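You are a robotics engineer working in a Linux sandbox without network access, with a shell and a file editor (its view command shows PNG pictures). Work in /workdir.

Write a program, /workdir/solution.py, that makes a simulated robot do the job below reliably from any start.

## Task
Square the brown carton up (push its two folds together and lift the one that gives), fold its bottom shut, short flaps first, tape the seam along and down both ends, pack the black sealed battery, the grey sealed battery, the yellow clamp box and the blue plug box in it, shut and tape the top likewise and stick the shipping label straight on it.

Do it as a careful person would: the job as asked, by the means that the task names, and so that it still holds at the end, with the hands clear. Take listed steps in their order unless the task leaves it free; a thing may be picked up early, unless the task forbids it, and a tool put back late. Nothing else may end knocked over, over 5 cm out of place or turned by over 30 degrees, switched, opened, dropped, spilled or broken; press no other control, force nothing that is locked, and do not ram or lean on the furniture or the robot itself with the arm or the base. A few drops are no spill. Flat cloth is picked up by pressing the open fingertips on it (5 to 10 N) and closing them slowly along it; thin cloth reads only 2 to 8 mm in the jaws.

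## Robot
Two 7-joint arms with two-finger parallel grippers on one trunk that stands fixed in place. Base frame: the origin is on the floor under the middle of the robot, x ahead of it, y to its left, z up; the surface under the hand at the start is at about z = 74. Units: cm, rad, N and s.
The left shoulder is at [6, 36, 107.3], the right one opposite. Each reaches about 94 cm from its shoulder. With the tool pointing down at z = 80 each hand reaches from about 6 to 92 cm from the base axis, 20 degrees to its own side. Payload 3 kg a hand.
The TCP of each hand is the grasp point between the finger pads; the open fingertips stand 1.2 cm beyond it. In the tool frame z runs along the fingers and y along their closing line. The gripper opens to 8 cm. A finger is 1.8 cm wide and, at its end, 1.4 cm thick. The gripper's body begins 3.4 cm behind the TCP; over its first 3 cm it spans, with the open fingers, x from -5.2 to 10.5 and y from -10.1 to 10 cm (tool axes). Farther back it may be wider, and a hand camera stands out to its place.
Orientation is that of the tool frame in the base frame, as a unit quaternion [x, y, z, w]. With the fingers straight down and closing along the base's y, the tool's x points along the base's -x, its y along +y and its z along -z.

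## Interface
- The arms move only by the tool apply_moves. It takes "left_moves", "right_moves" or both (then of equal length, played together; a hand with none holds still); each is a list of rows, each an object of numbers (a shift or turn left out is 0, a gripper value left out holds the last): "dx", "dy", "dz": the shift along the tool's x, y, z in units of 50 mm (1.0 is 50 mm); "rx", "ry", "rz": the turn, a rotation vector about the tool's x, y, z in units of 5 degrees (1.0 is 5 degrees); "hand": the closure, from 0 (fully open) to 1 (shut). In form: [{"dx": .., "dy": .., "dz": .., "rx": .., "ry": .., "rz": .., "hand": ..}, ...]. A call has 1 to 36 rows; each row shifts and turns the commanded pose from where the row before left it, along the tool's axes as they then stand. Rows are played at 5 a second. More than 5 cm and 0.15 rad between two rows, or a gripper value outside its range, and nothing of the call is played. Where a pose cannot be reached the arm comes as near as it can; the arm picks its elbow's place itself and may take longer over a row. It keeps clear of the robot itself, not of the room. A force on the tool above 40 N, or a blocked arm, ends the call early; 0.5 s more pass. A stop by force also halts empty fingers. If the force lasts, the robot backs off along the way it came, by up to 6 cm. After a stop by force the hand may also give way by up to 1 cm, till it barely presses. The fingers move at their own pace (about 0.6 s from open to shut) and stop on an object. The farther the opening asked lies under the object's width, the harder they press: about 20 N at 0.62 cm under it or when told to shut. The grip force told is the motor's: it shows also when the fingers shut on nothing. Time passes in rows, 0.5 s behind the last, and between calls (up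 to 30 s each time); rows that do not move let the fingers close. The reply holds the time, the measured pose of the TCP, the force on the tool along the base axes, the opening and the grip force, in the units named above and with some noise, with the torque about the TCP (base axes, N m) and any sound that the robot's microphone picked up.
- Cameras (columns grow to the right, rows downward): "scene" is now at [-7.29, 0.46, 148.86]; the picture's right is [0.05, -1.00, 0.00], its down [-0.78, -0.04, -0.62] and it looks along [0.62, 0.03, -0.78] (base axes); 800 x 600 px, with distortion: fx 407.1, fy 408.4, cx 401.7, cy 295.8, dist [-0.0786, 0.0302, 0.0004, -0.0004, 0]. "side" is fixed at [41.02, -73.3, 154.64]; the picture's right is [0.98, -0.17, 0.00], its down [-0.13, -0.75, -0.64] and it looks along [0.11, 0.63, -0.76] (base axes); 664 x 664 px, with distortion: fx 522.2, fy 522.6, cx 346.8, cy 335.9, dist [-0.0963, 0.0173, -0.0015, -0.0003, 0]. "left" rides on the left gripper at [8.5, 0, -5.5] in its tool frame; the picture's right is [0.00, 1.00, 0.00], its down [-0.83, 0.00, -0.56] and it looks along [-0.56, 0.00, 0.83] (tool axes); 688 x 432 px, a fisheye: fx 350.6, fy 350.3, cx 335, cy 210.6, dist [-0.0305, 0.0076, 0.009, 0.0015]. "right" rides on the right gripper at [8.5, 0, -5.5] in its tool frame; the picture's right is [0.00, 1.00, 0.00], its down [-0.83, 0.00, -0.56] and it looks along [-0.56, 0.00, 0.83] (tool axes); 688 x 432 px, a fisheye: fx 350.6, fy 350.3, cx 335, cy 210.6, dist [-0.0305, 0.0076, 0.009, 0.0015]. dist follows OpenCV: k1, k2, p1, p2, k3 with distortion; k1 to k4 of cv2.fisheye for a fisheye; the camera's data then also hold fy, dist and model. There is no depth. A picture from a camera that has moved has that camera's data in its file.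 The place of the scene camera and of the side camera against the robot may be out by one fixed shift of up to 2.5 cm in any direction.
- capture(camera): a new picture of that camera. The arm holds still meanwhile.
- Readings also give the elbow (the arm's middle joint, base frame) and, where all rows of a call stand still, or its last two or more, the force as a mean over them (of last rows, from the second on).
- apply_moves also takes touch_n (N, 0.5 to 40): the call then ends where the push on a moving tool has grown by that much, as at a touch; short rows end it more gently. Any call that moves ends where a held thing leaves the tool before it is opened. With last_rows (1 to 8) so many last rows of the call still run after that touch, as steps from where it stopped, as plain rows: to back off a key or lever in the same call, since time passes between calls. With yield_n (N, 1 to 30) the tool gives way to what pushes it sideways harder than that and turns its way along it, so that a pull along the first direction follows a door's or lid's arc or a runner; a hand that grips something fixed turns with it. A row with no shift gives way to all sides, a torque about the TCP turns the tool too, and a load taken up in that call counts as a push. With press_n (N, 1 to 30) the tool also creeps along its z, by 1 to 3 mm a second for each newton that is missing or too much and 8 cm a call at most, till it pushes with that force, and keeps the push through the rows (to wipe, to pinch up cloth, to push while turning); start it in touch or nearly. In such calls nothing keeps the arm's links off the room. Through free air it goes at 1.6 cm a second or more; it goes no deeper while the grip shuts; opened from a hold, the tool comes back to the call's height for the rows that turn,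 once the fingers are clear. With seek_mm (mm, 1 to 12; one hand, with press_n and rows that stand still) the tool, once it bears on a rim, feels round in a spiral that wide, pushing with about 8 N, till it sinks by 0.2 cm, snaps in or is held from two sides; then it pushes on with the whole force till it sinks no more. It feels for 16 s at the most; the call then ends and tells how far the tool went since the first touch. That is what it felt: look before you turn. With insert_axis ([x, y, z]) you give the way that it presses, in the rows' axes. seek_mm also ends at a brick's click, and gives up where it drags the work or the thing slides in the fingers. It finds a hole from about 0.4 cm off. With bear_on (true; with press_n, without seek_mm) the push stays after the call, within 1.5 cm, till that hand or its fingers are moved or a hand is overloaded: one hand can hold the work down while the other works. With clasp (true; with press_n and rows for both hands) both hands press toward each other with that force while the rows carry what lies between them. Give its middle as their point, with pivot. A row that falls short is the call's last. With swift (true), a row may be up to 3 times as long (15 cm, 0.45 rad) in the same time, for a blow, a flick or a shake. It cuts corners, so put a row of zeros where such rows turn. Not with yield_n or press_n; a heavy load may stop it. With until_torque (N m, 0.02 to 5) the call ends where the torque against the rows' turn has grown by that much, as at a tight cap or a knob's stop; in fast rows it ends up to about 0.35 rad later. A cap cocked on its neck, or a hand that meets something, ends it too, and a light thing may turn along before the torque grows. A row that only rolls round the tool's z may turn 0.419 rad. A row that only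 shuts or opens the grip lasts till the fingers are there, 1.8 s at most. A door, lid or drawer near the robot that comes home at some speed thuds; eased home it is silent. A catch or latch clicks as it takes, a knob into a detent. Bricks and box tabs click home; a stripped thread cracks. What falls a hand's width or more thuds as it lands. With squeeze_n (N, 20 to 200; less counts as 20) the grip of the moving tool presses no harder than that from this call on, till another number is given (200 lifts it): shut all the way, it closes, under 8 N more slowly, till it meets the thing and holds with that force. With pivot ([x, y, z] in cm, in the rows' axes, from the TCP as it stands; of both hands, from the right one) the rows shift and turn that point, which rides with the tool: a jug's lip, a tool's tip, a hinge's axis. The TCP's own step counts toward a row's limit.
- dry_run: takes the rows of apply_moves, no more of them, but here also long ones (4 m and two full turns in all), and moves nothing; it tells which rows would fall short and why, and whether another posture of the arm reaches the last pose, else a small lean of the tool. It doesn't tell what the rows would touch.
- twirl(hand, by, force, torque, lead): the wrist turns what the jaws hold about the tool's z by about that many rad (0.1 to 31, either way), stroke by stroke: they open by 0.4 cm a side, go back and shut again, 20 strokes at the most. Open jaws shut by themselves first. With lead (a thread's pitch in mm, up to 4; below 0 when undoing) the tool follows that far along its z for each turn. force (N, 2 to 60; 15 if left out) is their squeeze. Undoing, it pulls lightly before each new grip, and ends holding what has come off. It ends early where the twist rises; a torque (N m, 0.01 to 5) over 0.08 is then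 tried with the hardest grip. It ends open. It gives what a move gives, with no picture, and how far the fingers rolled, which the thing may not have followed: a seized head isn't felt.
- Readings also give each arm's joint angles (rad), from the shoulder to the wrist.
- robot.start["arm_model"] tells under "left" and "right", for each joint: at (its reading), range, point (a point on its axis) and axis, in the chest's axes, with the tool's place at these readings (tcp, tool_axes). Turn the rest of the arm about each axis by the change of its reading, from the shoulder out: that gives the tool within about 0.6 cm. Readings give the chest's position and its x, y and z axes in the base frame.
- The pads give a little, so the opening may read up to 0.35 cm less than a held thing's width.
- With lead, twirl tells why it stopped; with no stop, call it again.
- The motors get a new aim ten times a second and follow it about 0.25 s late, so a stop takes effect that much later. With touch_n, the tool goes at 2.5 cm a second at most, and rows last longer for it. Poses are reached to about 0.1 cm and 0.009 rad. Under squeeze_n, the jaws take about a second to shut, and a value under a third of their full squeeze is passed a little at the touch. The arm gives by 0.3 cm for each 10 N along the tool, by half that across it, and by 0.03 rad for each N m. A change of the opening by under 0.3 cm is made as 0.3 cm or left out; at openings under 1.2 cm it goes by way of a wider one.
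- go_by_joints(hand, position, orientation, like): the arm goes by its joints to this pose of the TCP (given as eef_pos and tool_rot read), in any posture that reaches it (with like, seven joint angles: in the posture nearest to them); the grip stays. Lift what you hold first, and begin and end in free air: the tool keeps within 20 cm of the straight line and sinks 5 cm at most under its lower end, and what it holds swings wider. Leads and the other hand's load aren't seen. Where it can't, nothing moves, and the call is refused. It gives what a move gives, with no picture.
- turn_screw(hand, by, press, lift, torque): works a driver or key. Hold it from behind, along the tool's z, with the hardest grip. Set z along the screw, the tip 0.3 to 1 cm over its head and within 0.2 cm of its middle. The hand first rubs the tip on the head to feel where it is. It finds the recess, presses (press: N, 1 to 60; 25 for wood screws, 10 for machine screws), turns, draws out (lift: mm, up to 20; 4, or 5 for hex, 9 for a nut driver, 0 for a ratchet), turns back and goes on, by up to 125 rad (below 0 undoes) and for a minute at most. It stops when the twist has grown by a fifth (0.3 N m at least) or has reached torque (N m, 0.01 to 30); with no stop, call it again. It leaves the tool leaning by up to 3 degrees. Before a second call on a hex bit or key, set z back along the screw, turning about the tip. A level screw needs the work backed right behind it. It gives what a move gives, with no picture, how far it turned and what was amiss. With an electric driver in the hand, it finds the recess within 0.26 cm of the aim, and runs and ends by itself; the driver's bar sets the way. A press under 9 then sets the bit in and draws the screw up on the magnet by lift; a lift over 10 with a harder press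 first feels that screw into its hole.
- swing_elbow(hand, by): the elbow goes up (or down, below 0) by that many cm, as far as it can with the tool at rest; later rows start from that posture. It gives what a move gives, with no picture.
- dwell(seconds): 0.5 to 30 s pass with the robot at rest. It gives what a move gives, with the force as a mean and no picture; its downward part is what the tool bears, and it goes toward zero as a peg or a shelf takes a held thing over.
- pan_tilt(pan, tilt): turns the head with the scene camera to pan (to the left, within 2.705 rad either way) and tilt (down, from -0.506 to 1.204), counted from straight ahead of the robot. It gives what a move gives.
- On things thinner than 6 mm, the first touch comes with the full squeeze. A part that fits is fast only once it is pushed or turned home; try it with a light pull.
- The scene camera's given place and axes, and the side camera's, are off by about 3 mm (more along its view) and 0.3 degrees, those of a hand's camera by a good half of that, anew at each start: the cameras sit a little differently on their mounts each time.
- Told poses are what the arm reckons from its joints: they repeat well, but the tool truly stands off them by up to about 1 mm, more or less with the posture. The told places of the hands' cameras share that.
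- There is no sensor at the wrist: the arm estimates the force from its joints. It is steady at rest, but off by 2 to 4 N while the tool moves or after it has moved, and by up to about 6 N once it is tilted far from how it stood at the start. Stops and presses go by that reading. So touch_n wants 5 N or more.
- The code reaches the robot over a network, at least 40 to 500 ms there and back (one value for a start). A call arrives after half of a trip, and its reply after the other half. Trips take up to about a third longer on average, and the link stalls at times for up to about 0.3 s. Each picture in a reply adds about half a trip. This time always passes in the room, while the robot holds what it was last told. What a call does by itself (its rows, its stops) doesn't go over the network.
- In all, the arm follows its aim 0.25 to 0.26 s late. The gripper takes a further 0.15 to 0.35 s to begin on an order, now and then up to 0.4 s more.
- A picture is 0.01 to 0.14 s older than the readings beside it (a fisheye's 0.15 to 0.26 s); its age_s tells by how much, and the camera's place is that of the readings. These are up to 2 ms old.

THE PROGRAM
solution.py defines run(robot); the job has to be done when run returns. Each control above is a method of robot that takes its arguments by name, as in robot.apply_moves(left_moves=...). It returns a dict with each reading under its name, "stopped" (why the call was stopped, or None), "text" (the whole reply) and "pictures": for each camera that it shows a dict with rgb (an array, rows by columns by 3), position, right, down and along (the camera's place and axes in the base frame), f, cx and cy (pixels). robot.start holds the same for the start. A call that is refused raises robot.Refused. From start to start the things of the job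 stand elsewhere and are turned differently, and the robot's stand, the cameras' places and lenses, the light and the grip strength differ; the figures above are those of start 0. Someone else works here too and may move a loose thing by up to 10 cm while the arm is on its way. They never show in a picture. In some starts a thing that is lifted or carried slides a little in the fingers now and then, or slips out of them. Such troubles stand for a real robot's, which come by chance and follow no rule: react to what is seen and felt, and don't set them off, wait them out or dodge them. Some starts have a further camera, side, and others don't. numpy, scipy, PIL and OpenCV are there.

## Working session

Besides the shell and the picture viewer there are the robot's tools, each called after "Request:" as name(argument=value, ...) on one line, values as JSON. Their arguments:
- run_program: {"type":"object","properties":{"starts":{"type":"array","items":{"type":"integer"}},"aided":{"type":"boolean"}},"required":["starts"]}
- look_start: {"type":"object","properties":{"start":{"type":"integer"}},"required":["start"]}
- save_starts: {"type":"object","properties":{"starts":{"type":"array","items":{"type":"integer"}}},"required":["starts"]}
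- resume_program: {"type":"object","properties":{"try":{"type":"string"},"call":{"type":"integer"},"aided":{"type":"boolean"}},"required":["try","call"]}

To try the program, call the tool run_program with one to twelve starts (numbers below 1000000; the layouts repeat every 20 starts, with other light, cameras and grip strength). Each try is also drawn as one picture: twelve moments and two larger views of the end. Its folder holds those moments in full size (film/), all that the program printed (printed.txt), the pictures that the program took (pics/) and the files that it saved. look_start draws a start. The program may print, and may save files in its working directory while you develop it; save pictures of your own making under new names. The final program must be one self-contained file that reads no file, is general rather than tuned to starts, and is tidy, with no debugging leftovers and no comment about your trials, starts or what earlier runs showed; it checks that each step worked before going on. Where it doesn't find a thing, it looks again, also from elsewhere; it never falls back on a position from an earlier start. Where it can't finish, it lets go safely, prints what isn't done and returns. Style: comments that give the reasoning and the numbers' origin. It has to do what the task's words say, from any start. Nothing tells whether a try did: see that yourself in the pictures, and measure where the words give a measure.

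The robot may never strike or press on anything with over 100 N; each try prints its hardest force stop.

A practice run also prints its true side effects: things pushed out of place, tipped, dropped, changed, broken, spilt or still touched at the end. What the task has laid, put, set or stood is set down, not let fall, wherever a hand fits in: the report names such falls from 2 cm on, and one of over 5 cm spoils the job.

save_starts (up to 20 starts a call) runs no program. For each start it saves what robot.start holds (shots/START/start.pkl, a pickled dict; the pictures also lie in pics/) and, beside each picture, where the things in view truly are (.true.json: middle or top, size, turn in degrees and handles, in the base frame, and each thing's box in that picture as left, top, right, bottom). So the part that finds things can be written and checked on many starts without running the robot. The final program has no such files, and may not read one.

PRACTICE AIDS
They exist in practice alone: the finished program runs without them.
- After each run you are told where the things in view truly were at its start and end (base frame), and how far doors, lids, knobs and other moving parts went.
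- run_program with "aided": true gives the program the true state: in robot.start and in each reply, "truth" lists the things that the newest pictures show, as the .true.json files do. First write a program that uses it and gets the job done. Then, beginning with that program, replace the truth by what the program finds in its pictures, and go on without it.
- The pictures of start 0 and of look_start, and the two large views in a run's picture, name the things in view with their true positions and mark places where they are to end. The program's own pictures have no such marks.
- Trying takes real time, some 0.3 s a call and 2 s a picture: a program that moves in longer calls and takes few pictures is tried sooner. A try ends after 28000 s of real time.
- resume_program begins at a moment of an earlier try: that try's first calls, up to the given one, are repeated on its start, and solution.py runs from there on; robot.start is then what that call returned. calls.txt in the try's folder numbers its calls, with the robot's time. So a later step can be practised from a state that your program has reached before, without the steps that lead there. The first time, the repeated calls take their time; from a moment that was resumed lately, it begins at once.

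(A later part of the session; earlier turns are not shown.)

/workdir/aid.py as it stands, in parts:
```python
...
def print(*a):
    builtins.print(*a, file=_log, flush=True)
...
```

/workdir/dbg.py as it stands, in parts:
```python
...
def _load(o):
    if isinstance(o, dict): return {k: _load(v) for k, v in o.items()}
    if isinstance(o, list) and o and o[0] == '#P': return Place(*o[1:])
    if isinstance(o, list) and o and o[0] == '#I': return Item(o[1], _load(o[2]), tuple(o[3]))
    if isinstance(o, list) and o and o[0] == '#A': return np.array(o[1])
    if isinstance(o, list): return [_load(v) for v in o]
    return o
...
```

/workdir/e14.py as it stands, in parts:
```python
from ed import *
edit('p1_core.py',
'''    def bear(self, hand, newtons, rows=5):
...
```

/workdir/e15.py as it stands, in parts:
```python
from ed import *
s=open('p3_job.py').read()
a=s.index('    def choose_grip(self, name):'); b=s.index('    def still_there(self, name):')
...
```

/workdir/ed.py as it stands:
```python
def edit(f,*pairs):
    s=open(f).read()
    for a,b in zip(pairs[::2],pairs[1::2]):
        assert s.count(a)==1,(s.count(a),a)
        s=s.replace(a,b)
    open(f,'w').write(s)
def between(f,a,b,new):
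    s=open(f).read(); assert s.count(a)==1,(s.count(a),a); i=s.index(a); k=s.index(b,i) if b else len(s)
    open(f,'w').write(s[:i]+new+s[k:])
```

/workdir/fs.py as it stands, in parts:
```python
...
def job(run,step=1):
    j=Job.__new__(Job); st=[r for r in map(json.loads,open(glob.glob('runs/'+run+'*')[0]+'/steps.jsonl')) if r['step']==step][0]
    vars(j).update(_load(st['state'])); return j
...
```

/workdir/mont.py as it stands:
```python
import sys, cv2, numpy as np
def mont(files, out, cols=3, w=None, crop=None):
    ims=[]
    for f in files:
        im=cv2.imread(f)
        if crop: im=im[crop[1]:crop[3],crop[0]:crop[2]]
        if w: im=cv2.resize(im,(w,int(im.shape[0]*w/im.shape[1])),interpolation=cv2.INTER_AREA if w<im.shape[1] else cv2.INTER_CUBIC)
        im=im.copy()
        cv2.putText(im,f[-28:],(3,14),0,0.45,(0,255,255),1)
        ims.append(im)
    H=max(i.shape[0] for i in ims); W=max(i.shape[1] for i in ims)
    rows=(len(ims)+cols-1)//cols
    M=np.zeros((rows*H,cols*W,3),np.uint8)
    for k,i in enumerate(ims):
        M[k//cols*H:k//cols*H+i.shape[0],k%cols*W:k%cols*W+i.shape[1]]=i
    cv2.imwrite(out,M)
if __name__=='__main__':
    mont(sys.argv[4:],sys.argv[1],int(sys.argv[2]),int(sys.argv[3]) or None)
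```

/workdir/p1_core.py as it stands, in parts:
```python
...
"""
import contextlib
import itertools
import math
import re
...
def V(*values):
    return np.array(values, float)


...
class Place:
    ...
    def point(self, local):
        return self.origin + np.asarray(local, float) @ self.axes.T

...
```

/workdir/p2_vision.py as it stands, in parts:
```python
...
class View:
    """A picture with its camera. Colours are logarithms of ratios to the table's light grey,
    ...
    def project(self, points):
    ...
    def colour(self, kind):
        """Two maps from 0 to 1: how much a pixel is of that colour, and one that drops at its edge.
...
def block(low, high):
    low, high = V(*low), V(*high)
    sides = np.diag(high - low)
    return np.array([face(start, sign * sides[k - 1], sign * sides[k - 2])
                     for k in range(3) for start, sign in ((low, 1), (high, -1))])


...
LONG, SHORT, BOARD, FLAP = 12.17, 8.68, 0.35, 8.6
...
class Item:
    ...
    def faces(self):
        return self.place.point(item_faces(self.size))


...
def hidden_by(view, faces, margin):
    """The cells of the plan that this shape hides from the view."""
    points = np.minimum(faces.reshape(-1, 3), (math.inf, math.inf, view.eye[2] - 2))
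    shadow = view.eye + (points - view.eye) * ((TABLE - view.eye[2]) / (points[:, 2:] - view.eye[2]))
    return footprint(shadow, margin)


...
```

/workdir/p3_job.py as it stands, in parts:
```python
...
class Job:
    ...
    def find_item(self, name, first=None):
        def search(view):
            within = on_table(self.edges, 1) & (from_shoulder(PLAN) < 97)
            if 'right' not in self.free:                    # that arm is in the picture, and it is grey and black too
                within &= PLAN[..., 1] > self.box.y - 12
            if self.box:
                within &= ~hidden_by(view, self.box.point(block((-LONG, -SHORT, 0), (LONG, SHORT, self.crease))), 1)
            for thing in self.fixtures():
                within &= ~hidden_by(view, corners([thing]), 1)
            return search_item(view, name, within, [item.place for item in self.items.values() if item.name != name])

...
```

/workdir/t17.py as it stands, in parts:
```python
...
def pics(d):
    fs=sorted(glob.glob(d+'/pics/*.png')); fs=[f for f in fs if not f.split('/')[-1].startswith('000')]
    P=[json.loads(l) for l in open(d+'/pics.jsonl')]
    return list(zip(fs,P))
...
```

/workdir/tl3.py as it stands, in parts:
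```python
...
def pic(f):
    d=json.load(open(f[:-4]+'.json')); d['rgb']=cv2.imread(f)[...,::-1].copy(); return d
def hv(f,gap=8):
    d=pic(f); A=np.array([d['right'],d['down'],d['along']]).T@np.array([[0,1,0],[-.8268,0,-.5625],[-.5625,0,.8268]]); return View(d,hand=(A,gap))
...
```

```bash
cd /workdir && sed -n 24,152p p2_vision.py && sed -n 327,430p p2_vision.py && sed -n 533,559p p2_vision.py
```

```text
class View:
    """A picture with its camera. Colours are logarithms of ratios to the table's light grey,
    which takes out the camera's exposure and colour cast."""

    def __init__(self, data, shift=V(0, 0, 0), hand=None):
        self.eye = V(*data['position']) + shift
        self.axes = np.array([data['right'], data['down'], data['along']], float)
        self.focal = V(data['f'], data.get('fy', data['f']))
        self.middle = V(data['cx'], data['cy'])
        self.fisheye = data.get('model') == 'fisheye'
        self.dist = V(*data.get('dist', [0] * 5))
        rgb = cv2.GaussianBlur(np.asarray(data['rgb'], np.float32), (0, 0), 0.8)
        self.size = rgb.shape[1::-1]
        grid = np.dstack(np.meshgrid(np.arange(1.5, self.size[0], 4), np.arange(1.5, self.size[1], 4)))
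        rays = self.rays(grid).reshape(*grid.shape[:2], 3)
        seen = self.past_fingers(rays, *hand) if hand else np.ones(grid.shape[:2], bool)
        seen &= sample(rgb, grid).max(2) > 6            # a fisheye's corners are black
        self.seen = cv2.resize(seen.astype(np.float32), self.size)
        log = np.log(rgb + 4)                           # the 4 keeps dark pixels from running wild
        log -= self.table_colour(sample(log, grid), rays, seen)
        self.rgb = np.exp(log)
        self.light = log.mean(2)
        self.red, self.yellow = log[..., 0] - log[..., 1], log[..., 1] - log[..., 2]
        self.maps = {}

    def project(self, points):
        c = (np.asarray(points, float) - self.eye) @ self.axes.T
        k = self.dist
        if self.fisheye:
            r = np.hypot(c[..., 0], c[..., 1]) + 1e-9
            t = np.minimum(np.arctan2(r, c[..., 2]), 1.5)
            xy = c[..., :2] * (t * (1 + k[0] * t**2 + k[1] * t**4 + k[2] * t**6 + k[3] * t**8) / r)[..., None]
        else:
            x, y = np.moveaxis(np.clip(c[..., :2] / np.maximum(c[..., 2:], 1e-3), -1.6, 1.6), -1, 0)
            r2 = x * x + y * y
            gain = 1 + k[0] * r2 + k[1] * r2**2 + k[4] * r2**3
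            xy = np.stack([x * gain + 2 * k[2] * x * y + k[3] * (r2 + 2 * x * x),
                           y * gain + k[2] * (r2 + 2 * y * y) + 2 * k[3] * x * y], -1)
        return xy * self.focal + self.middle

    def rays(self, uv):
        lens = np.array([[self.focal[0], 0, self.middle[0]], [0, self.focal[1], self.middle[1]], [0, 0, 1]])
        undo = cv2.fisheye.undistortPoints if self.fisheye else cv2.undistortPoints
        flat = undo(np.asarray(uv, float).reshape(-1, 1, 2), lens, self.dist).reshape(-1, 2)
        return np.c_[flat, np.ones(len(flat))] @ self.axes

    @staticmethod
    def past_fingers(rays, axes, gap):
        """Which rays miss the hand's own fingers, whose near faces lie at x = 0.9 (1.3 with a margin)."""
        d = rays @ axes
        far = (1.3 - CAMERA_AT[0]) / np.minimum(d[..., 0], -1e-6)
        y, z = far * d[..., 1], CAMERA_AT[2] + far * d[..., 2]
        return (z > 1.7) | ((z > -1.8) & (np.abs(y) < 0.75 * (gap / 2 - 0.5)))

    def table_colour(self, log, rays, seen):
        """The colour of the lighter half of the nearly grey pixels where the table should be."""
        spot = self.eye + rays * ((TABLE - self.eye[2]) / np.minimum(rays[..., 2:], -1e-6))
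        grey = seen & (np.abs(np.diff(log, axis=2) + 0.04).max(2) < 0.14)
        there = grey & (np.abs(spot[..., 0] - 65) < 30) & (np.abs(spot[..., 1]) < 52)
        pixels = log[there if there.sum() > 200 else grey if grey.sum() > 50 else seen]
        return np.median(pixels[pixels.mean(1) >= np.median(pixels.mean(1))], axis=0)

    def darkness(self):
        """How much darker than the table each pixel is, soft shadows left out.

        Things end at sharp edges and shadows fade slowly (under 1.2 % a pixel), so the picture is
        summed up again from its steep slopes alone: Poisson's equation, solved by a cosine transform.
        """
        steep = ramp(np.hypot(*np.gradient(cv2.GaussianBlur(self.light, (0, 0), 1.2))), 0.008, 0.016)
        sources = waves = 0
        for axis, count in enumerate(steep.shape):
            slope = np.diff(self.light, axis=axis) * np.maximum(np.delete(steep, 0, axis), np.delete(steep, -1, axis))
            sources = sources + np.diff(slope, axis=axis, prepend=0, append=0)
            waves = waves + np.expand_dims(2 * np.cos(np.pi * np.arange(count) / count) - 2, 1 - axis)
        waves[0, 0] = np.inf                            # the mean is free
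        flat = fft.idctn(fft.dctn(sources) / waves).astype(np.float32)
        small, light, red, yellow = (cv2.resize(m, None, fx=0.125, fy=0.125, interpolation=cv2.INTER_AREA)
                                     for m in (flat, self.light, self.red, self.yellow))
        bare = (np.abs(red) < 0.05) & (np.abs(yellow) < 0.04) & (light > -0.6) & (light < 0.2)
        for _ in range(3):
            weight = bare.astype(np.float32) + 1e-4
            level = cv2.GaussianBlur(np.where(bare, small, small - light) * weight, (0, 0), 4) / cv2.GaussianBlur(weight, (0, 0), 4)
            bare &= small > level - 0.08
        return cv2.resize(level, self.size) - flat

    def colour(self, kind):
        """Two maps from 0 to 1: how much a pixel is of that colour, and one that drops at its edge.

        Against the table (red over green, green over blue) card reads (0.2, 0.3), tape
        (0.4, 0.6), the yellow box (0.2, 1.0), the blue one (-0.4, -0.6), the gun (0.7, 0) and cream
        paper (0, 0.01 to 0.05); in brightness the grey battery reads -0.3 to -0.8, the black one -0.8 to -1.5.
        """
        if kind not in self.maps:
            red, yellow = self.red, self.yellow
            warm, off_brown = 0.55 * red + 0.83 * yellow, np.abs(0.83 * red - 0.55 * yellow)
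            grey = np.maximum(ramp(np.hypot(red, yellow + 0.06), 0.26, 0.16), ramp(red - np.abs(yellow), 0.2, 0.4))
            edge = None
            if kind == 'brown':
                area = ramp(warm, 0.10, 0.26) * ramp(off_brown, 0.30, 0.18)
            elif kind == 'tape':
                area = ramp(red, 0.24, 0.34) * ramp(np.abs(yellow - red - 0.32), 0.38, 0.23)
            elif kind == 'yellow':
                area = ramp(yellow - red, 0.25, 0.55)
            elif kind == 'blue':
                area = ramp(-red - yellow, 0.2, 0.5)
            elif kind == 'red':
                area = ramp(red - np.abs(yellow), 0.15, 0.42)
            elif kind == 'cream':                       # brown tells nothing: it may be the carton or a drawing of it
                area = (ramp(yellow, -0.01, 0.02) - ramp(yellow, 0.08, 0.16) / 2) * ramp(self.light, -1.3, -0.9)
            elif kind == 'white':
                area = ramp(self.light, -0.9, -0.2) * ramp(np.abs(warm), 0.28, 0.12)
            else:
                dark = self.darkness()
                if kind == 'black':
                    area, edge = grey * ramp(dark, 0.55, 0.85), grey * ramp(dark, 0, 0.75)
                else:
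                    area, edge = grey * ramp(dark, 0.10, 0.24) * ramp(dark, 1.2, 0.9), grey * ramp(dark, 0, 0.4)
            self.maps[kind] = area.astype(np.float32), (area if edge is None else edge).astype(np.float32)
        return self.maps[kind]

    def share(self, kind, points):
        """The part of these points that shows the colour; nan where they can't be seen."""
        uv = self.project(np.reshape(points, (1, -1, 3)))
        seen = sample(self.seen, uv) > 0.9
        return float(sample(self.colour(kind)[0], uv)[seen].mean()) if seen.mean() > 0.3 else math.nan


# ------------------------------------------------------------------------------ fitting shapes
# A shape is an array of flat four-sided faces. It is first slid over the coloured area of the
def plan_of(view, image):
    return sample(image * view.seen, view.project(np.dstack([PLAN, np.full(PLAN.shape[:2], TABLE)])))


def spots(view, kind, height, blur, within, count):
    """The places where the colour is densest, taken to lie at that height over the table."""
    dense = cv2.GaussianBlur(plan_of(view, view.colour(kind)[0]) * within, (0, 0), 2 * blur)
    found = []
    while len(found) < count and dense.max() > 0.2:
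        spot = PLAN[np.unravel_index(dense.argmax(), dense.shape)]
        found.append(spot + (view.eye[:2] - spot) * height / (view.eye[2] - TABLE))
        dense[np.linalg.norm(PLAN - spot, axis=2) < 4 * blur] = 0
    return found


# ------------------------------------------------------------------------------ the things

# Colour, length, width and height of the goods.
GOODS = {'yellow clamp box': ('yellow', 8.5, 5.0, 4.0), 'blue plug box': ('blue', 8.0, 4.5, 4.5),
         'black sealed battery': ('black', 9.7, 4.3, 5.2), 'grey sealed battery': ('grey', 9.7, 2.5, 5.2)}
TERMINALS = 0.6                     # they stand out of a battery's top by this much

# The carton: half its length and width to the middle of the board, the board and a flap's width.
LONG, SHORT, BOARD, FLAP = 12.17, 8.68, 0.35, 8.6
# The height of the short flaps' creases when it stands on its open top flaps, and on its shut bottom.
ON_FLAPS, ON_BOTTOM = 18.3, 9.95
# Flat or as a tube its frame lies in the middle of the long wall that is on the table, with x
# toward the fold that has to be lifted. The upper layer's slots lie one short wall from the other fold.
FLAT = block((-11.9, -13.7, 0), (29.1, 13.7, 0.9))
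SLOT = 2 * SHORT - LONG

# The red parts of the lying tape gun: the handle and the roll's hub. On its other side a plate hides some of both.
HUB = V(3.62, 1.02, 5.55)
HANDLE, HUB_FACE = block((-15.2, -2.8, 1.4), (-2.3, -0.85, 4.4)), disc(HUB, 3.75)
GUN = {1: np.concatenate([HANDLE, HUB_FACE]),
       -1: np.concatenate([np.minimum(HANDLE, (-4, 9, 9)), np.maximum(HUB_FACE[1:], (-9, 1.9, 0))])}
# That plate, and the roll of tape with the stretch that runs from it to the roller.
PLATE = np.array([[(-4.2, 1.9, 0), (6.8, 1.9, 0), (15.4, -6, 0), (-4.2, -3.6, 0)]])
ROLL_MIDDLE = HUB - 2.6 * Z
ROLL = np.concatenate([disc(ROLL_MIDDLE + 2.4 * Z, 5), disc(ROLL_MIDDLE - 2.4 * Z, 5), [face(V(7.3, 4.4, 0.55), V(7.9, -8.5, 0), 4.8 * Z)],
                       [face(ROLL_MIDDLE + 5 * heading(a) - 2.4 * Z, 2.59 * heading(a + 105), 4.8 * Z) for a in range(0, 360, 30)]])
# How a fallen gun can rest: its side (0 on edge, with the plate toward -y), its turn, and the height of its roll's middle.
# On edge it stands on the roll and the handle's end, on the roll and the head, or on the handle's end and the head.
RESTS = ((1, np.eye(3), 2.95), (-1, rot(X, 180), 2.85), (0, rot(Y, -20) @ rot(X, -90), 5), (0, rot(Y, 40) @ rot(X, -90), 5),
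         (0, rot(Y, 186) @ rot(X, -90), 6.1))
# The label lies on its feeder, x pointing away from its free end.
LABEL_HIGH = 7.5
LABEL = np.array([face(V(-5.7, -3.8, 0), 11.4 * X, 7.6 * Y)])
# The face of the instruction card leans back from its foot.
LEAFLET = np.array([face(V(0, -21, 0), 42 * Y, V(15.7, 0, 26.5))])
FEEDER = block((-3.0, -5.9, 0), (8.3, 5.9, LABEL_HIGH))


def tube(numbers):
    """The carton lying with open ends: x, y, yaw and the angle of its short walls."""
    angle = np.clip(numbers[3], 0, 140)
    rise = (2 * SHORT - BOARD) * V(cos(angle), 0, sin(angle)) + 2 * BOARD * Z
    near, along, deep = V(-LONG - BOARD / 2, -13.55, 0), (2 * LONG + BOARD) * X, 27.1 * Y
    return Place(*numbers[:3]).point([face(near, along, deep), face(near + rise, along, deep),
                                      face(near, rise, deep), face(near + along, rise, deep)])


def carton(numbers, crease):
    """The standing carton: x, y, yaw, its skew, and how far the flaps at +y, -y, +x and -x are folded in."""
    a, b = LONG + BOARD / 2, SHORT + BOARD / 2
    faces = [face(V(-a, -b, 0), 2 * a * X, 2 * b * Y)]
    for (out, along, far, half, high), fold in zip(((Y, X, b, a, crease + BOARD), (-Y, X, b, a, crease + BOARD),
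                                                    (X, Y, a, b, crease), (-X, Y, a, b, crease)), numbers[4:]):
        faces.append(face(far * out - half * along, 2 * half * along, high * Z))
        half -= 0.4
        faces.append(face((far - 0.1) * out - half * along + high * Z, 2 * half * along,
                          FLAP * (Z * cos(fold) - out * sin(fold))))
    faces = np.array(faces)
    faces[..., 0] += faces[..., 1] * sin(numbers[3])
    return Place(*numbers[:3]).point(faces)


class Item:
    """One of the goods as it lies: `size` is along its place's x, along its y, and upward."""

    def __init__(self, name, place, size):
        self.name, self.place, self.size = name, place, size

    def faces(self):
        return self.place.point(item_faces(self.size))


def item_faces(size):
    return block((-size[0] / 2, -size[1] / 2, 0), (size[0] / 2, size[1] / 2, size[2]))


def see_item(views, name, starts):
    """Tries the three faces it may lie on; the one it is meant to stand on wins a near tie."""
    kind, long, wide, high = GOODS[name]
    best, best_fit = None, 0.0
    for size, doubt in (((long, wide, high), 0), ((long, high, wide), 0.08), ((max(wide, high), min(wide, high), long), 0.12)):
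        place, fit = match(views, kind, item_faces(size), starts)
        if fit - doubt > best_fit:
            best, best_fit = Item(name, place, size), fit - doubt
        if best_fit > 0.9:
            break
    return best, best_fit


def on_table(edges, margin=0.0):
    front, back, right, left = edges
    return ((PLAN[..., 0] > front + margin) & (PLAN[..., 0] < back - margin)
            & (PLAN[..., 1] > right + margin) & (PLAN[..., 1] < left - margin))


def hidden_by(view, faces, margin):
    """The cells of the plan that this shape hides from the view."""
    points = np.minimum(faces.reshape(-1, 3), (math.inf, math.inf, view.eye[2] - 2))
    shadow = view.eye + (points - view.eye) * ((TABLE - view.eye[2]) / (points[:, 2:] - view.eye[2]))
    return footprint(shadow, margin)


def footprint(points, margin=0.0):
    """The cells of the plan within `margin` of the points' convex hull."""
    cells = (np.reshape(points, (-1, 3))[:, 1::-1] - (PLAN_Y[0], PLAN_X[0])) * 2
    mask = np.ones(PLAN.shape[:2], np.uint8)
    cv2.fillConvexPoly(mask, cv2.convexHull(np.round(cells).astype(np.int32)), 0)
    return cv2.distanceTransform(mask, cv2.DIST_L2, 5) <= 2 * margin


def search_leaflet(view, edges):
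    """The instruction card stands at the back of the table, cream against the table and the wall."""
    shape = standing(LEAFLET)
    starts = [(x, y, 0) for x in np.arange(55, edges[1] - 10, 8) for y in np.arange(edges[2] + 20, edges[3] - 19, 10)]
    starts.sort(key=lambda start: -overlap([view], 'cream', shape(start)))
    return match([view], 'cream', LEAFLET, starts[:3], (4, 4, 8))
```

```bash
cd /workdir && cat tl3.py | head -30; cat runs/135_start207/pics.jsonl | python3 -c "
import sys,json
for i,l in enumerate(sys.stdin):
    d=json.loads(l); print(i,d['at'],[ (t['name'],[round(x,1) for x in t.get('middle',t.get('top',[0,0,0]))]) for t in (d.get('truth') or []) if 'grey' in t['name']])
" | tail -30; ls runs/135_start207/pics | grep png | tail -30
```

```text
# tape contrast profiles down the walls in the taped() pictures
exec(open('fs.py').read().split("if __name__")[0])
import os
def pic(f):
    d=json.load(open(f[:-4]+'.json')); d['rgb']=cv2.imread(f)[...,::-1].copy(); return d
def hv(f,gap=8):
    d=pic(f); A=np.array([d['right'],d['down'],d['along']]).T@np.array([[0,1,0],[-.8268,0,-.5625],[-.5625,0,.8268]]); return View(d,hand=(A,gap))
for pre in sys.argv[1:]:
  for d in sorted(glob.glob('runs/'+pre+'*')):
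    if not os.path.exists(d+'/pics.jsonl'): continue
    P=[json.loads(l) for l in open(d+'/pics.jsonl')]; F=sorted(glob.glob(d+'/pics/*.png'),key=lambda f:int(os.path.basename(f).split('_')[0]))[-len(P):]
    for f,p in zip(F,P):
        if not p['at'].startswith('taped'): continue
        st=_load(p['state']); box=st['box']; top=st['crease']+1.5*BOARD; end=SIDE[p['cam'][0]]; v=hv(f)
        def prof(line):
            o=[]
            for ys in ((-1.2,-.6,0,.6,1.2),(-4.4,-3.8,3.8,4.4)):
                uv=v.project(box.point([V(*[l for l in line]).reshape(-1,3)+y*Y for y in ys]))
                o.append(np.array([sample(m,uv).mean(0) for m in (v.red,v.yellow)]))
            return o[0]-o[1]
        zs=np.arange(1.5,9.4,.1); w=prof([(end*(LONG+BOARD/2),0,top-z) for z in zs])[0]
        on=w>w[:10].mean()/2
        print(d[5:].ljust(12),'bottom' if st['crease']>15 else 'top   ','far ' if end>0 else 'near','ends at',np.round(zs[1:][on[1:]!=on[:-1]],1))
5 look_aroun:159 [('grey sealed battery', [0, 0, 0])]
6 look_aroun:152 [('grey sealed battery', [0, 0, 0])]
7 look_aroun:159 [('grey sealed battery', [0, 0, 0])]
8 look_aroun:152 [('grey sealed battery', [0, 0, 0])]
9 still_ther:339 [('grey sealed battery', [0, 0, 0])]
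10 count_in:1241 [('grey sealed battery', [0, 0, 0])]
11 still_ther:339 [('grey sealed battery', [0, 0, 0])]
12 look_aroun:152 [('grey sealed battery', [0, 0, 0])]
13 look_aroun:152 [('grey sealed battery', [0, 0, 0])]
14 look_aroun:152 [('grey sealed battery', [0, 0, 0])]
15 still_ther:339 [('grey sealed battery', [0, 0, 0])]
16 count_in:1241 [('grey sealed battery', [0, 0, 0])]
17 still_ther:339 [('grey sealed battery', [0, 0, 0])]
18 look_aroun:152 [('grey sealed battery', [0, 0, 0])]
19 look_aroun:159 [('grey sealed battery', [0, 0, 0])]
20 look_aroun:152 [('grey sealed battery', [0, 0, 0])]
21 look_aroun:159 [('grey sealed battery', [0, 0, 0])]
22 look_aroun:152 [('grey sealed battery', [0, 0, 0])]
23 still_ther:339 [('grey sealed battery', [0, 0, 0])]
24 count_in:1241 [('grey sealed battery', [0, 0, 0])]
25 still_ther:339 [('grey sealed battery', [0, 0, 0])]
26 look_aroun:152 [('grey sealed battery', [0, 0, 0])]
27 look_aroun:152 [('grey sealed battery', [0, 0, 0])]
28 look_aroun:159 [('grey sealed battery', [0, 0, 0])]
29 look_aroun:152 [('grey sealed battery', [0, 0, 0])]
30 look_aroun:152 [('grey sealed battery', [0, 0, 0])]
31 look_aroun:152 [('grey sealed battery', [0, 0, 0])]
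32 look_aroun:152 [('grey sealed battery', [0, 0, 0])]
33 look_aroun:152 [('grey sealed battery', [0, 0, 0])]
34 look_aroun:152 [('grey sealed battery', [0, 0, 0])]
292_left.png
294_scene.png
296_left.png
304_scene.png
307_left.png
325_left.png
328_left.png
343_scene.png
345_scene.png
352_scene.png
355_left.png
373_left.png
376_left.png
391_scene.png
393_left.png
395_scene.png
397_left.png
405_scene.png
408_left.png
423_left.png
426_left.png
441_scene.png
443_scene.png
445_left.png
453_scene.png
455_scene.png
461_scene.png
463_scene.png
469_scene.png
471_scene.png
```

```bash
cd /workdir && cat > t47.py <<'EOF'
exec(open('tl3.py').read().split("for pre in")[0])
d='runs/135_start207'
P=[json.loads(l) for l in open(d+'/pics.jsonl')]; F=sorted(glob.glob(d+'/pics/*.png'),key=lambda f:int(os.path.basename(f).split('_')[0]))[-len(P):]
print(P[-1]['truth'][0])
for f,p in list(zip(F,P))[26:]:
    j=job('133_start207'); vars(j).update(_load(p['state']))
    v=View(pic(f),j.shift) if 'scene' in f else hv(f)
    j.find=lambda name,search,first,least: (lambda a:(print(os.path.basename(f),a[0] and (a[0].place,a[0].size),round(a[1],2),[t for t in p['truth'] if 'grey' in t['name']][0].get('centre',None)),a[0])[1])(search(first))
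    j.find_item('grey sealed battery',v)
EOF
OMP_NUM_THREADS=1 python3 t47.py; python3 mont.py v/a.png 3 600 runs/135_start207/pics/{441_scene,443_scene,445_left,453_scene,461_scene,471_scene}.png
```

```text
{'name': 'brown carton', 'centre': [50.5, 15.7, 79.5], 'size': [24.0, 10.1, 0.4], 'yaw': 0.0, 'tilt': 91, 'foot_top_z': [74.5, 84.6]}
441_scene.png ((40.1, -4.5, 112.1 deg), (5.2, 2.5, 9.7)) 0.63 [50.9, 18.3, 76.9]
443_scene.png ((42.9, -5.0, 150.7 deg), (9.7, 2.5, 5.2)) 0.47 [50.9, 18.3, 76.9]
445_left.png ((52.3, 17.9, -0.5 deg), (9.7, 2.5, 5.2)) 0.78 [50.9, 18.3, 76.9]
453_scene.png ((42.2, 18.8, 18.7 deg), (9.7, 2.5, 5.2)) 0.63 [50.9, 21.4, 75.2]
455_scene.png ((42.5, 18.9, 18.9 deg), (9.7, 2.5, 5.2)) 0.7 [50.9, 21.4, 75.2]
461_scene.png ((40.4, -4.6, 121.4 deg), (5.2, 2.5, 9.7)) 0.57 [50.9, 21.4, 75.2]
463_scene.png ((43.8, 19.2, 18.7 deg), (9.7, 2.5, 5.2)) 0.63 [50.9, 21.4, 75.2]
469_scene.png ((40.5, 18.2, 18.6 deg), (9.7, 2.5, 5.2)) 0.56 [50.9, 21.4, 75.2]
471_scene.png ((40.1, -4.6, 112.8 deg), (5.2, 2.5, 9.7)) 0.69 [50.9, 21.4, 75.2]
```

View /workdir/v/a.png

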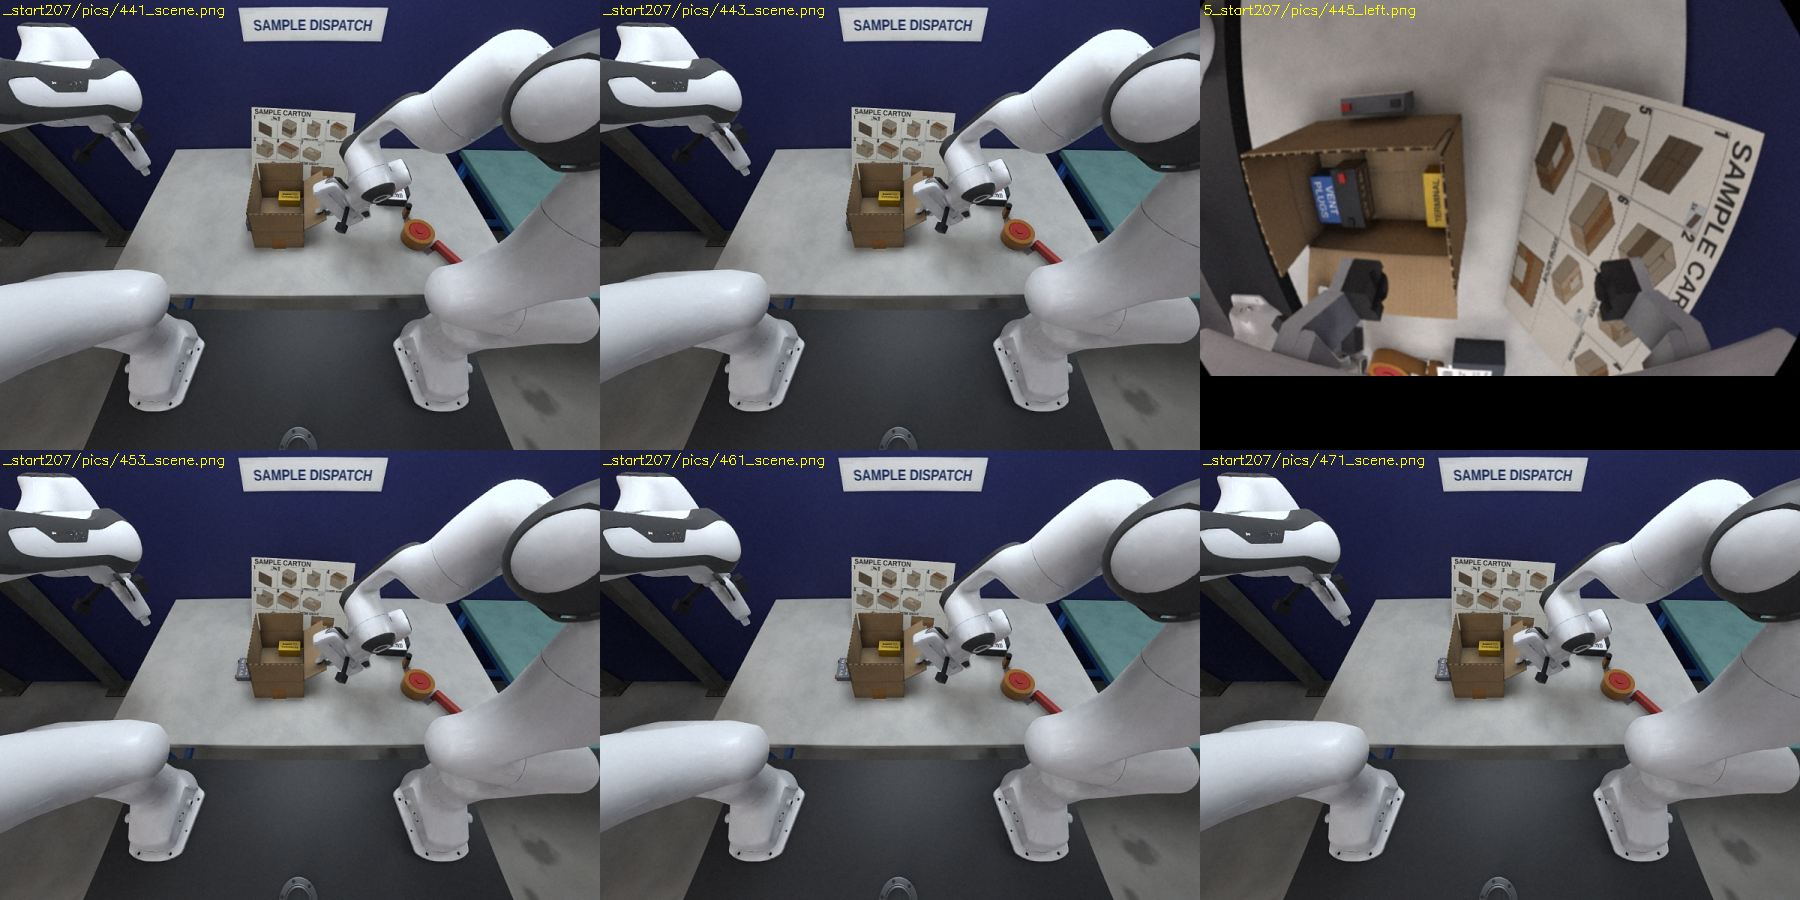

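```bash
cd /workdir && cat > t48.py <<'EOF'
exec(open('tl3.py').read().split("for pre in")[0])
d='runs/135_start207'
P=[json.loads(l) for l in open(d+'/pics.jsonl')]; F=sorted(glob.glob(d+'/pics/*.png'),key=lambda f:int(os.path.basename(f).split('_')[0]))[-len(P):]
rows=[]
for f,p in list(zip(F,P))[26:]:
    if not any(k in f for k in('455','471')): continue
    j=job('133_start207'); vars(j).update(_load(p['state']))
    v=View(pic(f),j.shift)
    j.find=lambda name,search,first,least: search(first)[0]
    j.find_item('grey sealed battery',v); it=j.items['grey sealed battery']
    im=cv2.imread(f); a=np.dstack([v.colour('grey')[0]*255]*3).astype(np.uint8); b=np.dstack([v.colour('grey')[1]*255]*3).astype(np.uint8)
    o=[]
    for x in (im,a,b):
        x=cv2.resize(x[240:380,280:480],None,fx=3,fy=3)
        for fc in it.faces(): cv2.polylines(x,[((v.project(fc)-(280,240))*3).astype(np.int32)],True,(0,0,255),1)
        o.append(x)
    rows.append(np.hstack(o))
cv2.imwrite('v/a.png',np.vstack(rows))
EOF
OMP_NUM_THREADS=1 python3 t48.py; sed -n 169,325p p2_vision.py
```

```text
def overlap(views, kind, faces, covers=()):
    """The area (cm2) that the shape covers in the right colour, less that in a wrong one.

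    What lies behind the faces in `covers` is left out.
    """
    shown, faces, t = len(faces), np.concatenate([faces, *covers]), np.arange(3)[:, None] / 3
    rims = (faces[:, :, None] * (1 - t) + np.roll(faces, -1, 1)[:, :, None] * t).reshape(len(faces), -1, 3)
    total = 0.0
    for view in views:
        uv = view.project(rims)
        low = np.clip(uv.min((0, 1)), 0, view.size).astype(int)
        high = np.clip(uv.max((0, 1)) + 2, 0, view.size).astype(int)
        if (high - low).min() < 2:
            continue
        mask = np.zeros((high - low)[::-1], np.uint8)
        for k, rim in enumerate(np.round((uv - low) * 8).astype(np.int32)):
            cv2.fillPoly(mask, [rim], int(k < shown), shift=3)
        if ('vote', kind) not in view.maps:
            view.maps['vote', kind] = (2 * view.colour(kind)[0] - 1) * view.seen
        votes = view.maps['vote', kind][low[1]:high[1], low[0]:high[0]]
        pixel = np.linalg.norm(faces.mean((0, 1)) - view.eye) / view.focal[0]
        total += cv2.mean(votes, mask)[0] * cv2.countNonZero(mask) * pixel**2
    return total


def climb(worth, start, steps, halvings=3):
    """Pattern search for the greatest worth."""
    best, steps = V(*start), V(*steps)
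    most = worth(best)
    for _ in range(halvings + 1):
        for _ in range(12):
            before = most
            for change in np.diag(steps)[steps > 0]:
                for trial in (best + change, best - change):
                    value = worth(trial)
                    if value > most:
                        best, most = trial, value
                        break
            if most == before:
                break
        steps = steps / 2
    return best, most


def outline(view, faces, spacing=5.0):
    """Points on the shape's silhouette: face, corner, part of the edge, and outward normal in the picture."""
    ends = np.roll(faces, -1, 1)
    counts = np.clip(np.linalg.norm(view.project(ends) - view.project(faces), axis=2) / spacing, 1, 40).astype(int)
    which, corner = np.divmod(np.repeat(np.arange(counts.size), counts.ravel()), 4)
    part = np.concatenate([(np.arange(n) + 0.5) / n for n in counts.ravel()])[:, None]
    along = ends[which, corner] - faces[which, corner]
    points = faces[which, corner] + part * along
    sight = points - view.eye
    across = np.cross(along, sight)
    across *= (np.linalg.norm(sight, axis=1) / view.focal[0] / (np.linalg.norm(across, axis=1) + 1e-9))[:, None]
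    fences = np.cross(faces - view.eye, ends - view.eye).reshape(-1, 3)

    def covered(rays):
        side = (rays @ fences.T).reshape(len(rays), -1, 4)
        return ((side > 0).all(2) | (side < 0).all(2)).any(1)

    ahead, behind = covered(sight + 0.7 * across), covered(sight - 0.7 * across)
    uv = view.project(points)
    tangent = view.project(points + 0.01 * along) - uv
    normal = tangent[:, ::-1] * (1, -1) / (np.linalg.norm(tangent, axis=1, keepdims=True) + 1e-9)
    outward = view.project(points + across * np.where(behind, 1, -1)[:, None]) - uv
    normal *= np.sign((normal * outward).sum(1))[:, None]
    keep = (ahead != behind) & (sample(view.seen, uv[None])[0] > 0.99)
    return which[keep], corner[keep], part[keep], normal[keep]


def on_edges(faces, which, corner, part):
    return faces[which, corner] * (1 - part) + faces[which, (corner + 1) % 4] * part


def find_edges(view, kind, uv, normal, reach):
    """How far along each normal (px) the colour ends at a sharp edge; nan where it doesn't."""
    offsets = np.arange(-reach - 3, reach + 3.1, 0.5)
    line = uv[:, None] + normal[:, None] * offsets[:, None]
    rgb, inside = sample(view.rgb, line), sample(view.colour(kind)[1], line)
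    sharp = np.linalg.norm(rgb[:, 7:-3] - rgb[:, 3:-7], axis=2) / (np.linalg.norm(rgb[:, 5:-5], axis=2) + 0.5)
    drop = inside[:, :-10] - inside[:, 10:]
    offsets = offsets[5:-5]
    good = (drop > (0.15 if kind in ('grey', 'black') else 0.35)) & (sample(view.seen, line)[:, 5:-5] > 0.99)
    rows = np.arange(len(uv))
    best = (sharp * drop * good * np.exp(-(offsets / (1.5 * reach))**2))[:, 1:-1].argmax(1) + 1
    before, peak, after = (np.linalg.norm(rgb[rows, best + k + 7] - rgb[rows, best + k + 3], axis=1) for k in (-1, 0, 1))
    fine = np.clip((after - before) / np.maximum(4 * peak - 2 * before - 2 * after, 1e-6), -1.5, 1.5)
    return np.where(good[rows, best] & (sharp[rows, best] > 0.035), offsets[best] + 0.5 * fine, np.nan)


def refine(views, kind, shape, start, spread, reaches=(1.2, 0.8, 0.5, 0.35)):
    """Least squares on the outline. `spread` tells how far each number may be off its start.

    Returns the numbers, and the part of the outline that lies on an edge within 0.3 cm.
    """
    start, spread = V(*start), V(*spread)
    best, support = start.copy(), 0.0
    for reach in reaches:
        faces, marks = shape(best), []
        for view in views:
            *where, normal = outline(view, faces)
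            if len(normal):
                pixel = np.linalg.norm(faces.mean((0, 1)) - view.eye) / view.focal[0]
                uv = view.project(on_edges(faces, *where))
                found = find_edges(view, kind, uv, normal, int(np.clip(reach / pixel, 3, 30)))
                marks.append((view, where, normal, (uv * normal).sum(1) + found, pixel))
        if not marks:
            return start, 0.0

        def misses(numbers):
            moved = shape(numbers)
            return np.concatenate([((view.project(on_edges(moved, *where)) * normal).sum(1) - edge) * pixel
                                   for view, where, normal, edge, pixel in marks])

        miss = misses(best)
        hit = ~np.isnan(miss)
        slope = np.column_stack([(misses(best + 0.01 * change) - miss)[hit] * 100 for change in np.diag(spread)])
        step = np.zeros(len(best))
        for scale in (reach, reach / 2, reach / 3):
            # Neighbouring points share their errors, so each counts as if it were 0.4 cm off.
            weight = 1 / (1 + ((miss[hit] + slope @ step) / scale)**2)**2 / 0.4**2
            step = np.linalg.solve(slope.T @ (slope * weight[:, None]) + np.eye(len(best)),
                                   -slope.T @ (weight * miss[hit]) - (best - start) / spread)
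        best = best + step * spread
        support = float((np.abs(miss[hit] + slope @ step) < 0.3).sum() / max(len(miss), 12))
    return best, support


def standing(faces):
    """A rigid shape as a function of x, y and yaw."""
    return lambda numbers: Place(*numbers[:3]).point(faces)


def match(views, kind, faces, starts, steps=(1.6, 1.6, 16)):
    """The best place of a rigid shape near these starts, and how well it fits there (0 to 1)."""
    shape, inner = standing(faces), faces.mean((0, 1)) + 0.7 * (faces - faces.mean((0, 1)))

    def fitted(start):
        numbers, support = refine(views, kind, shape, start, (2, 2, 15))
        filled = [view.share(kind, Place(*numbers).point([inner, (inner + inner.mean(1, keepdims=True)) / 2]))
                  for view in views]
        filled = [value for value in filled if not math.isnan(value)]
        return Place(*numbers), support * min(1.0, np.mean(filled) / 0.7) if filled else 0.0

    rough = max((climb(lambda p: overlap(views, kind, shape(p)), start, steps, 2) for start in starts),
                key=lambda found: found[1])[0]
    # A shadow beside a grey thing can draw the area's fit away from a single start that was right.
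    return max(map(fitted, [rough, *starts] if len(starts) == 1 else [rough]), key=lambda found: found[1])


# A plan of the table in cells of 0.5 cm: rows along x, columns along y.
PLAN_X, PLAN_Y = np.arange(10, 125, 0.5), np.arange(-100, 100, 0.5)
PLAN = np.dstack(np.meshgrid(PLAN_X, PLAN_Y, indexing='ij'))
```

View /workdir/v/a.png

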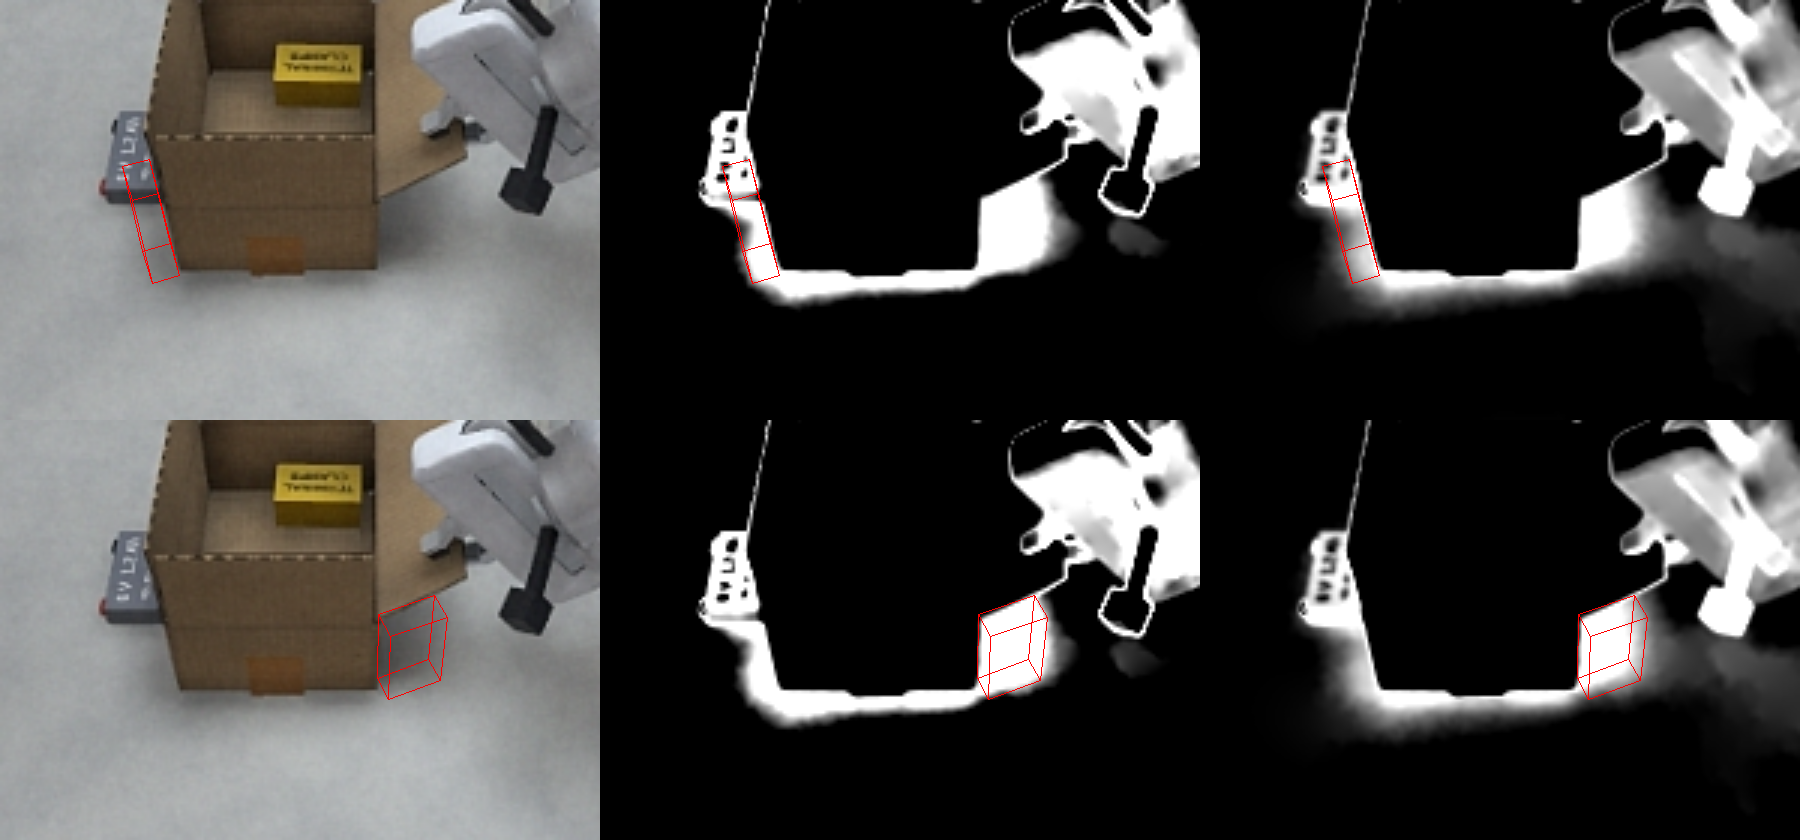

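```bash
cd /workdir && head -12 p1_core.py && cat > e16.py <<'EOF'
from ed import *
edit('p2_vision.py', '''    def share(self, kind, points):''', '''    def without(self, kind):
        """The view with the patches of that colour left out, and with them their edges."""
        patches = cv2.erode(self.colour(kind)[0], np.ones((5, 5))) > 0.5
        view = copy.copy(self)
        view.seen, view.maps = self.seen * (1 - cv2.dilate(patches.astype(np.float32), np.ones((9, 9)))), {}
        return view

    def share(self, kind, points):''')
edit('p3_job.py', '''            if self.box:
                within &= ~hidden_by(view, self.box.point(block((-LONG, -SHORT, 0), (LONG, SHORT, self.crease))), 1)
''', '''            if self.box:                                    # its shadow is grey, and sharp where it meets the carton
                view = view.without('brown')
                within &= ~hidden_by(view, self.box.point(block((-LONG, -SHORT, 0), (LONG, SHORT, self.crease))), 1)
''')
edit('p1_core.py', 'import contextlib\n', 'import contextlib\nimport copy\n')
EOF
PYTHONPATH=. python3 e16.py; ./mk; sed -i 's/\[26:\]/[0:]/' t47.py; cat > t47.py <<'EOF'
exec(open('tl3.py').read().split("for pre in")[0])
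from multiprocessing import Pool
cv2.setNumThreads(1)
d='runs/135_start207'
P=[json.loads(l) for l in open(d+'/pics.jsonl')]; F=sorted(glob.glob(d+'/pics/*.png'),key=lambda f:int(os.path.basename(f).split('_')[0]))[-len(P):]
def one(a):
    f,p=a; o=[]
    if not p['at'].startswith('look_ar'): return o
    j=job('133_start207'); vars(j).update(_load(p['state']))
    v=View(pic(f),j.shift) if 'scene' in f else hv(f)
    j.find=lambda name,search,first,least: search(first)
    for n in list(j.items):
        old=j.items[n]; j.find_item(n,v); it,fit=j.items[n]; j.items[n]=old
        t=[t for t in p['truth'] if t['name']==n]
        e=np.linalg.norm(V(*t[0]['centre'][:2])-it.place.origin[:2]) if t and it else -1
        o.append('%s %.2f e%.1f %s'%(n[:4],fit,e,'' if not it else it.size[2]))
    return os.path.basename(f),o
with Pool(2) as p:
    for r in p.map(one,list(zip(F,P))):
        if r: print(*r)
EOF
OMP_NUM_THREADS=1 python3 t47.py
```

```text
"""Erects a flat carton, packs it, tapes it shut and labels it, with two arms.

Lengths are in cm, forces in N and angles in degrees unless said otherwise. A pose is a pair
(position, rotation matrix) of a hand's TCP in the base frame. The sizes of the carton, the
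goods, the tape gun and the label are those of the things themselves; where they stand is taken
from pictures alone.
"""
import contextlib
import itertools
import math
import re

290_scene.png ['yell 0.00 e-1.0 ', 'blue 0.87 e0.7 4.5', 'blac 0.94 e0.6 5.2', 'grey 0.85 e0.7 5.2']
292_left.png ['yell 1.00 e0.2 4.0', 'blue 1.00 e0.1 4.5', 'blac 0.00 e-1.0 ', 'grey 0.69 e0.3 5.2']
294_scene.png ['yell 0.00 e-1.0 ', 'blue 0.86 e0.6 4.5', 'blac 0.94 e0.6 5.2', 'grey 0.92 e0.7 5.2']
296_left.png ['yell 1.00 e0.2 4.0', 'blue 1.00 e0.1 4.5', 'blac 0.00 e-1.0 ', 'grey 0.57 e8.3 5.2']
304_scene.png ['yell 1.00 e0.6 4.0', 'blue 0.87 e0.7 4.5', 'blac 0.94 e0.6 5.2', 'grey 0.85 e0.6 5.2']
343_scene.png ['blue 1.00 e0.5 4.5', 'blac 1.00 e0.6 5.2', 'grey 0.92 e0.7 5.2']
345_scene.png ['blue 1.00 e0.5 4.5', 'blac 1.00 e0.6 5.2', 'grey 0.92 e0.7 5.2']
352_scene.png ['blue 1.00 e0.6 4.5', 'blac 1.00 e0.6 5.2', 'grey 0.92 e0.7 5.2']
391_scene.png ['blac 0.00 e-1.0 ', 'grey 0.92 e0.7 5.2']
393_left.png ['blac 0.90 e0.1 5.2', 'grey 0.58 e8.3 5.2']
395_scene.png ['blac 0.00 e-1.0 ', 'grey 0.92 e0.7 5.2']
397_left.png ['blac 0.90 e0.2 5.2', 'grey 0.57 e8.3 5.2']
405_scene.png ['blac 1.00 e0.6 5.2', 'grey 0.92 e0.7 5.2']
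441_scene.png ['grey 0.70 e8.9 5.2']
443_scene.png ['grey 0.63 e24.5 9.7']
445_left.png ['grey 0.73 e0.4 5.2']
453_scene.png ['grey 0.88 e27.6 9.7']
455_scene.png ['grey 0.92 e0.4 2.5']
461_scene.png ['grey 0.82 e0.4 2.5']
463_scene.png ['grey 0.82 e0.3 2.5']
469_scene.png ['grey 0.92 e0.4 2.5']
471_scene.png ['grey 0.83 e0.3 2.5']
```

```bash
cd /workdir && cat > t48.py <<'EOF'
exec(open('tl3.py').read().split("for pre in")[0])
d='runs/135_start207'
P=[json.loads(l) for l in open(d+'/pics.jsonl')]; F=sorted(glob.glob(d+'/pics/*.png'),key=lambda f:int(os.path.basename(f).split('_')[0]))[-len(P):]
rows=[]
for f,p in list(zip(F,P)):
    if not any(k in os.path.basename(f) for k in sys.argv[1:] or K): continue
    j=job('133_start207'); vars(j).update(_load(p['state']))
    v=View(pic(f),j.shift) if 'scene' in f else hv(f)
    j.find=lambda name,search,first,least: search(first)[0]
    j.find_item('grey sealed battery',v); it=j.items['grey sealed battery']
    w=v.without('brown'); c=np.clip(v.project(it.place.origin).astype(int)-(75,50),0,(530,330))
    im=cv2.imread(f); a=np.dstack([v.colour('grey')[0]*255*w.seen]*2+[255*(1-w.seen)]).astype(np.uint8)
    o=[]
    for x in (im,a):
        x=cv2.resize(x[c[1]:c[1]+100,c[0]:c[0]+150],None,fx=3,fy=3)
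        for fc in it.faces(): cv2.polylines(x,[((v.project(fc)-c)*3).astype(np.int32)],True,(0,255,0),1)
        o.append(x)
    rows.append(np.hstack(o))
cv2.imwrite('v/a.png',np.vstack([np.hstack(rows[i:i+2]) for i in range(0,len(rows),2)]))
EOF
sed -i 's/sys.argv\[1:\] or K/("296","441","443","453")/' t48.py; OMP_NUM_THREADS=1 python3 t48.py
```

```text
(no output)
```

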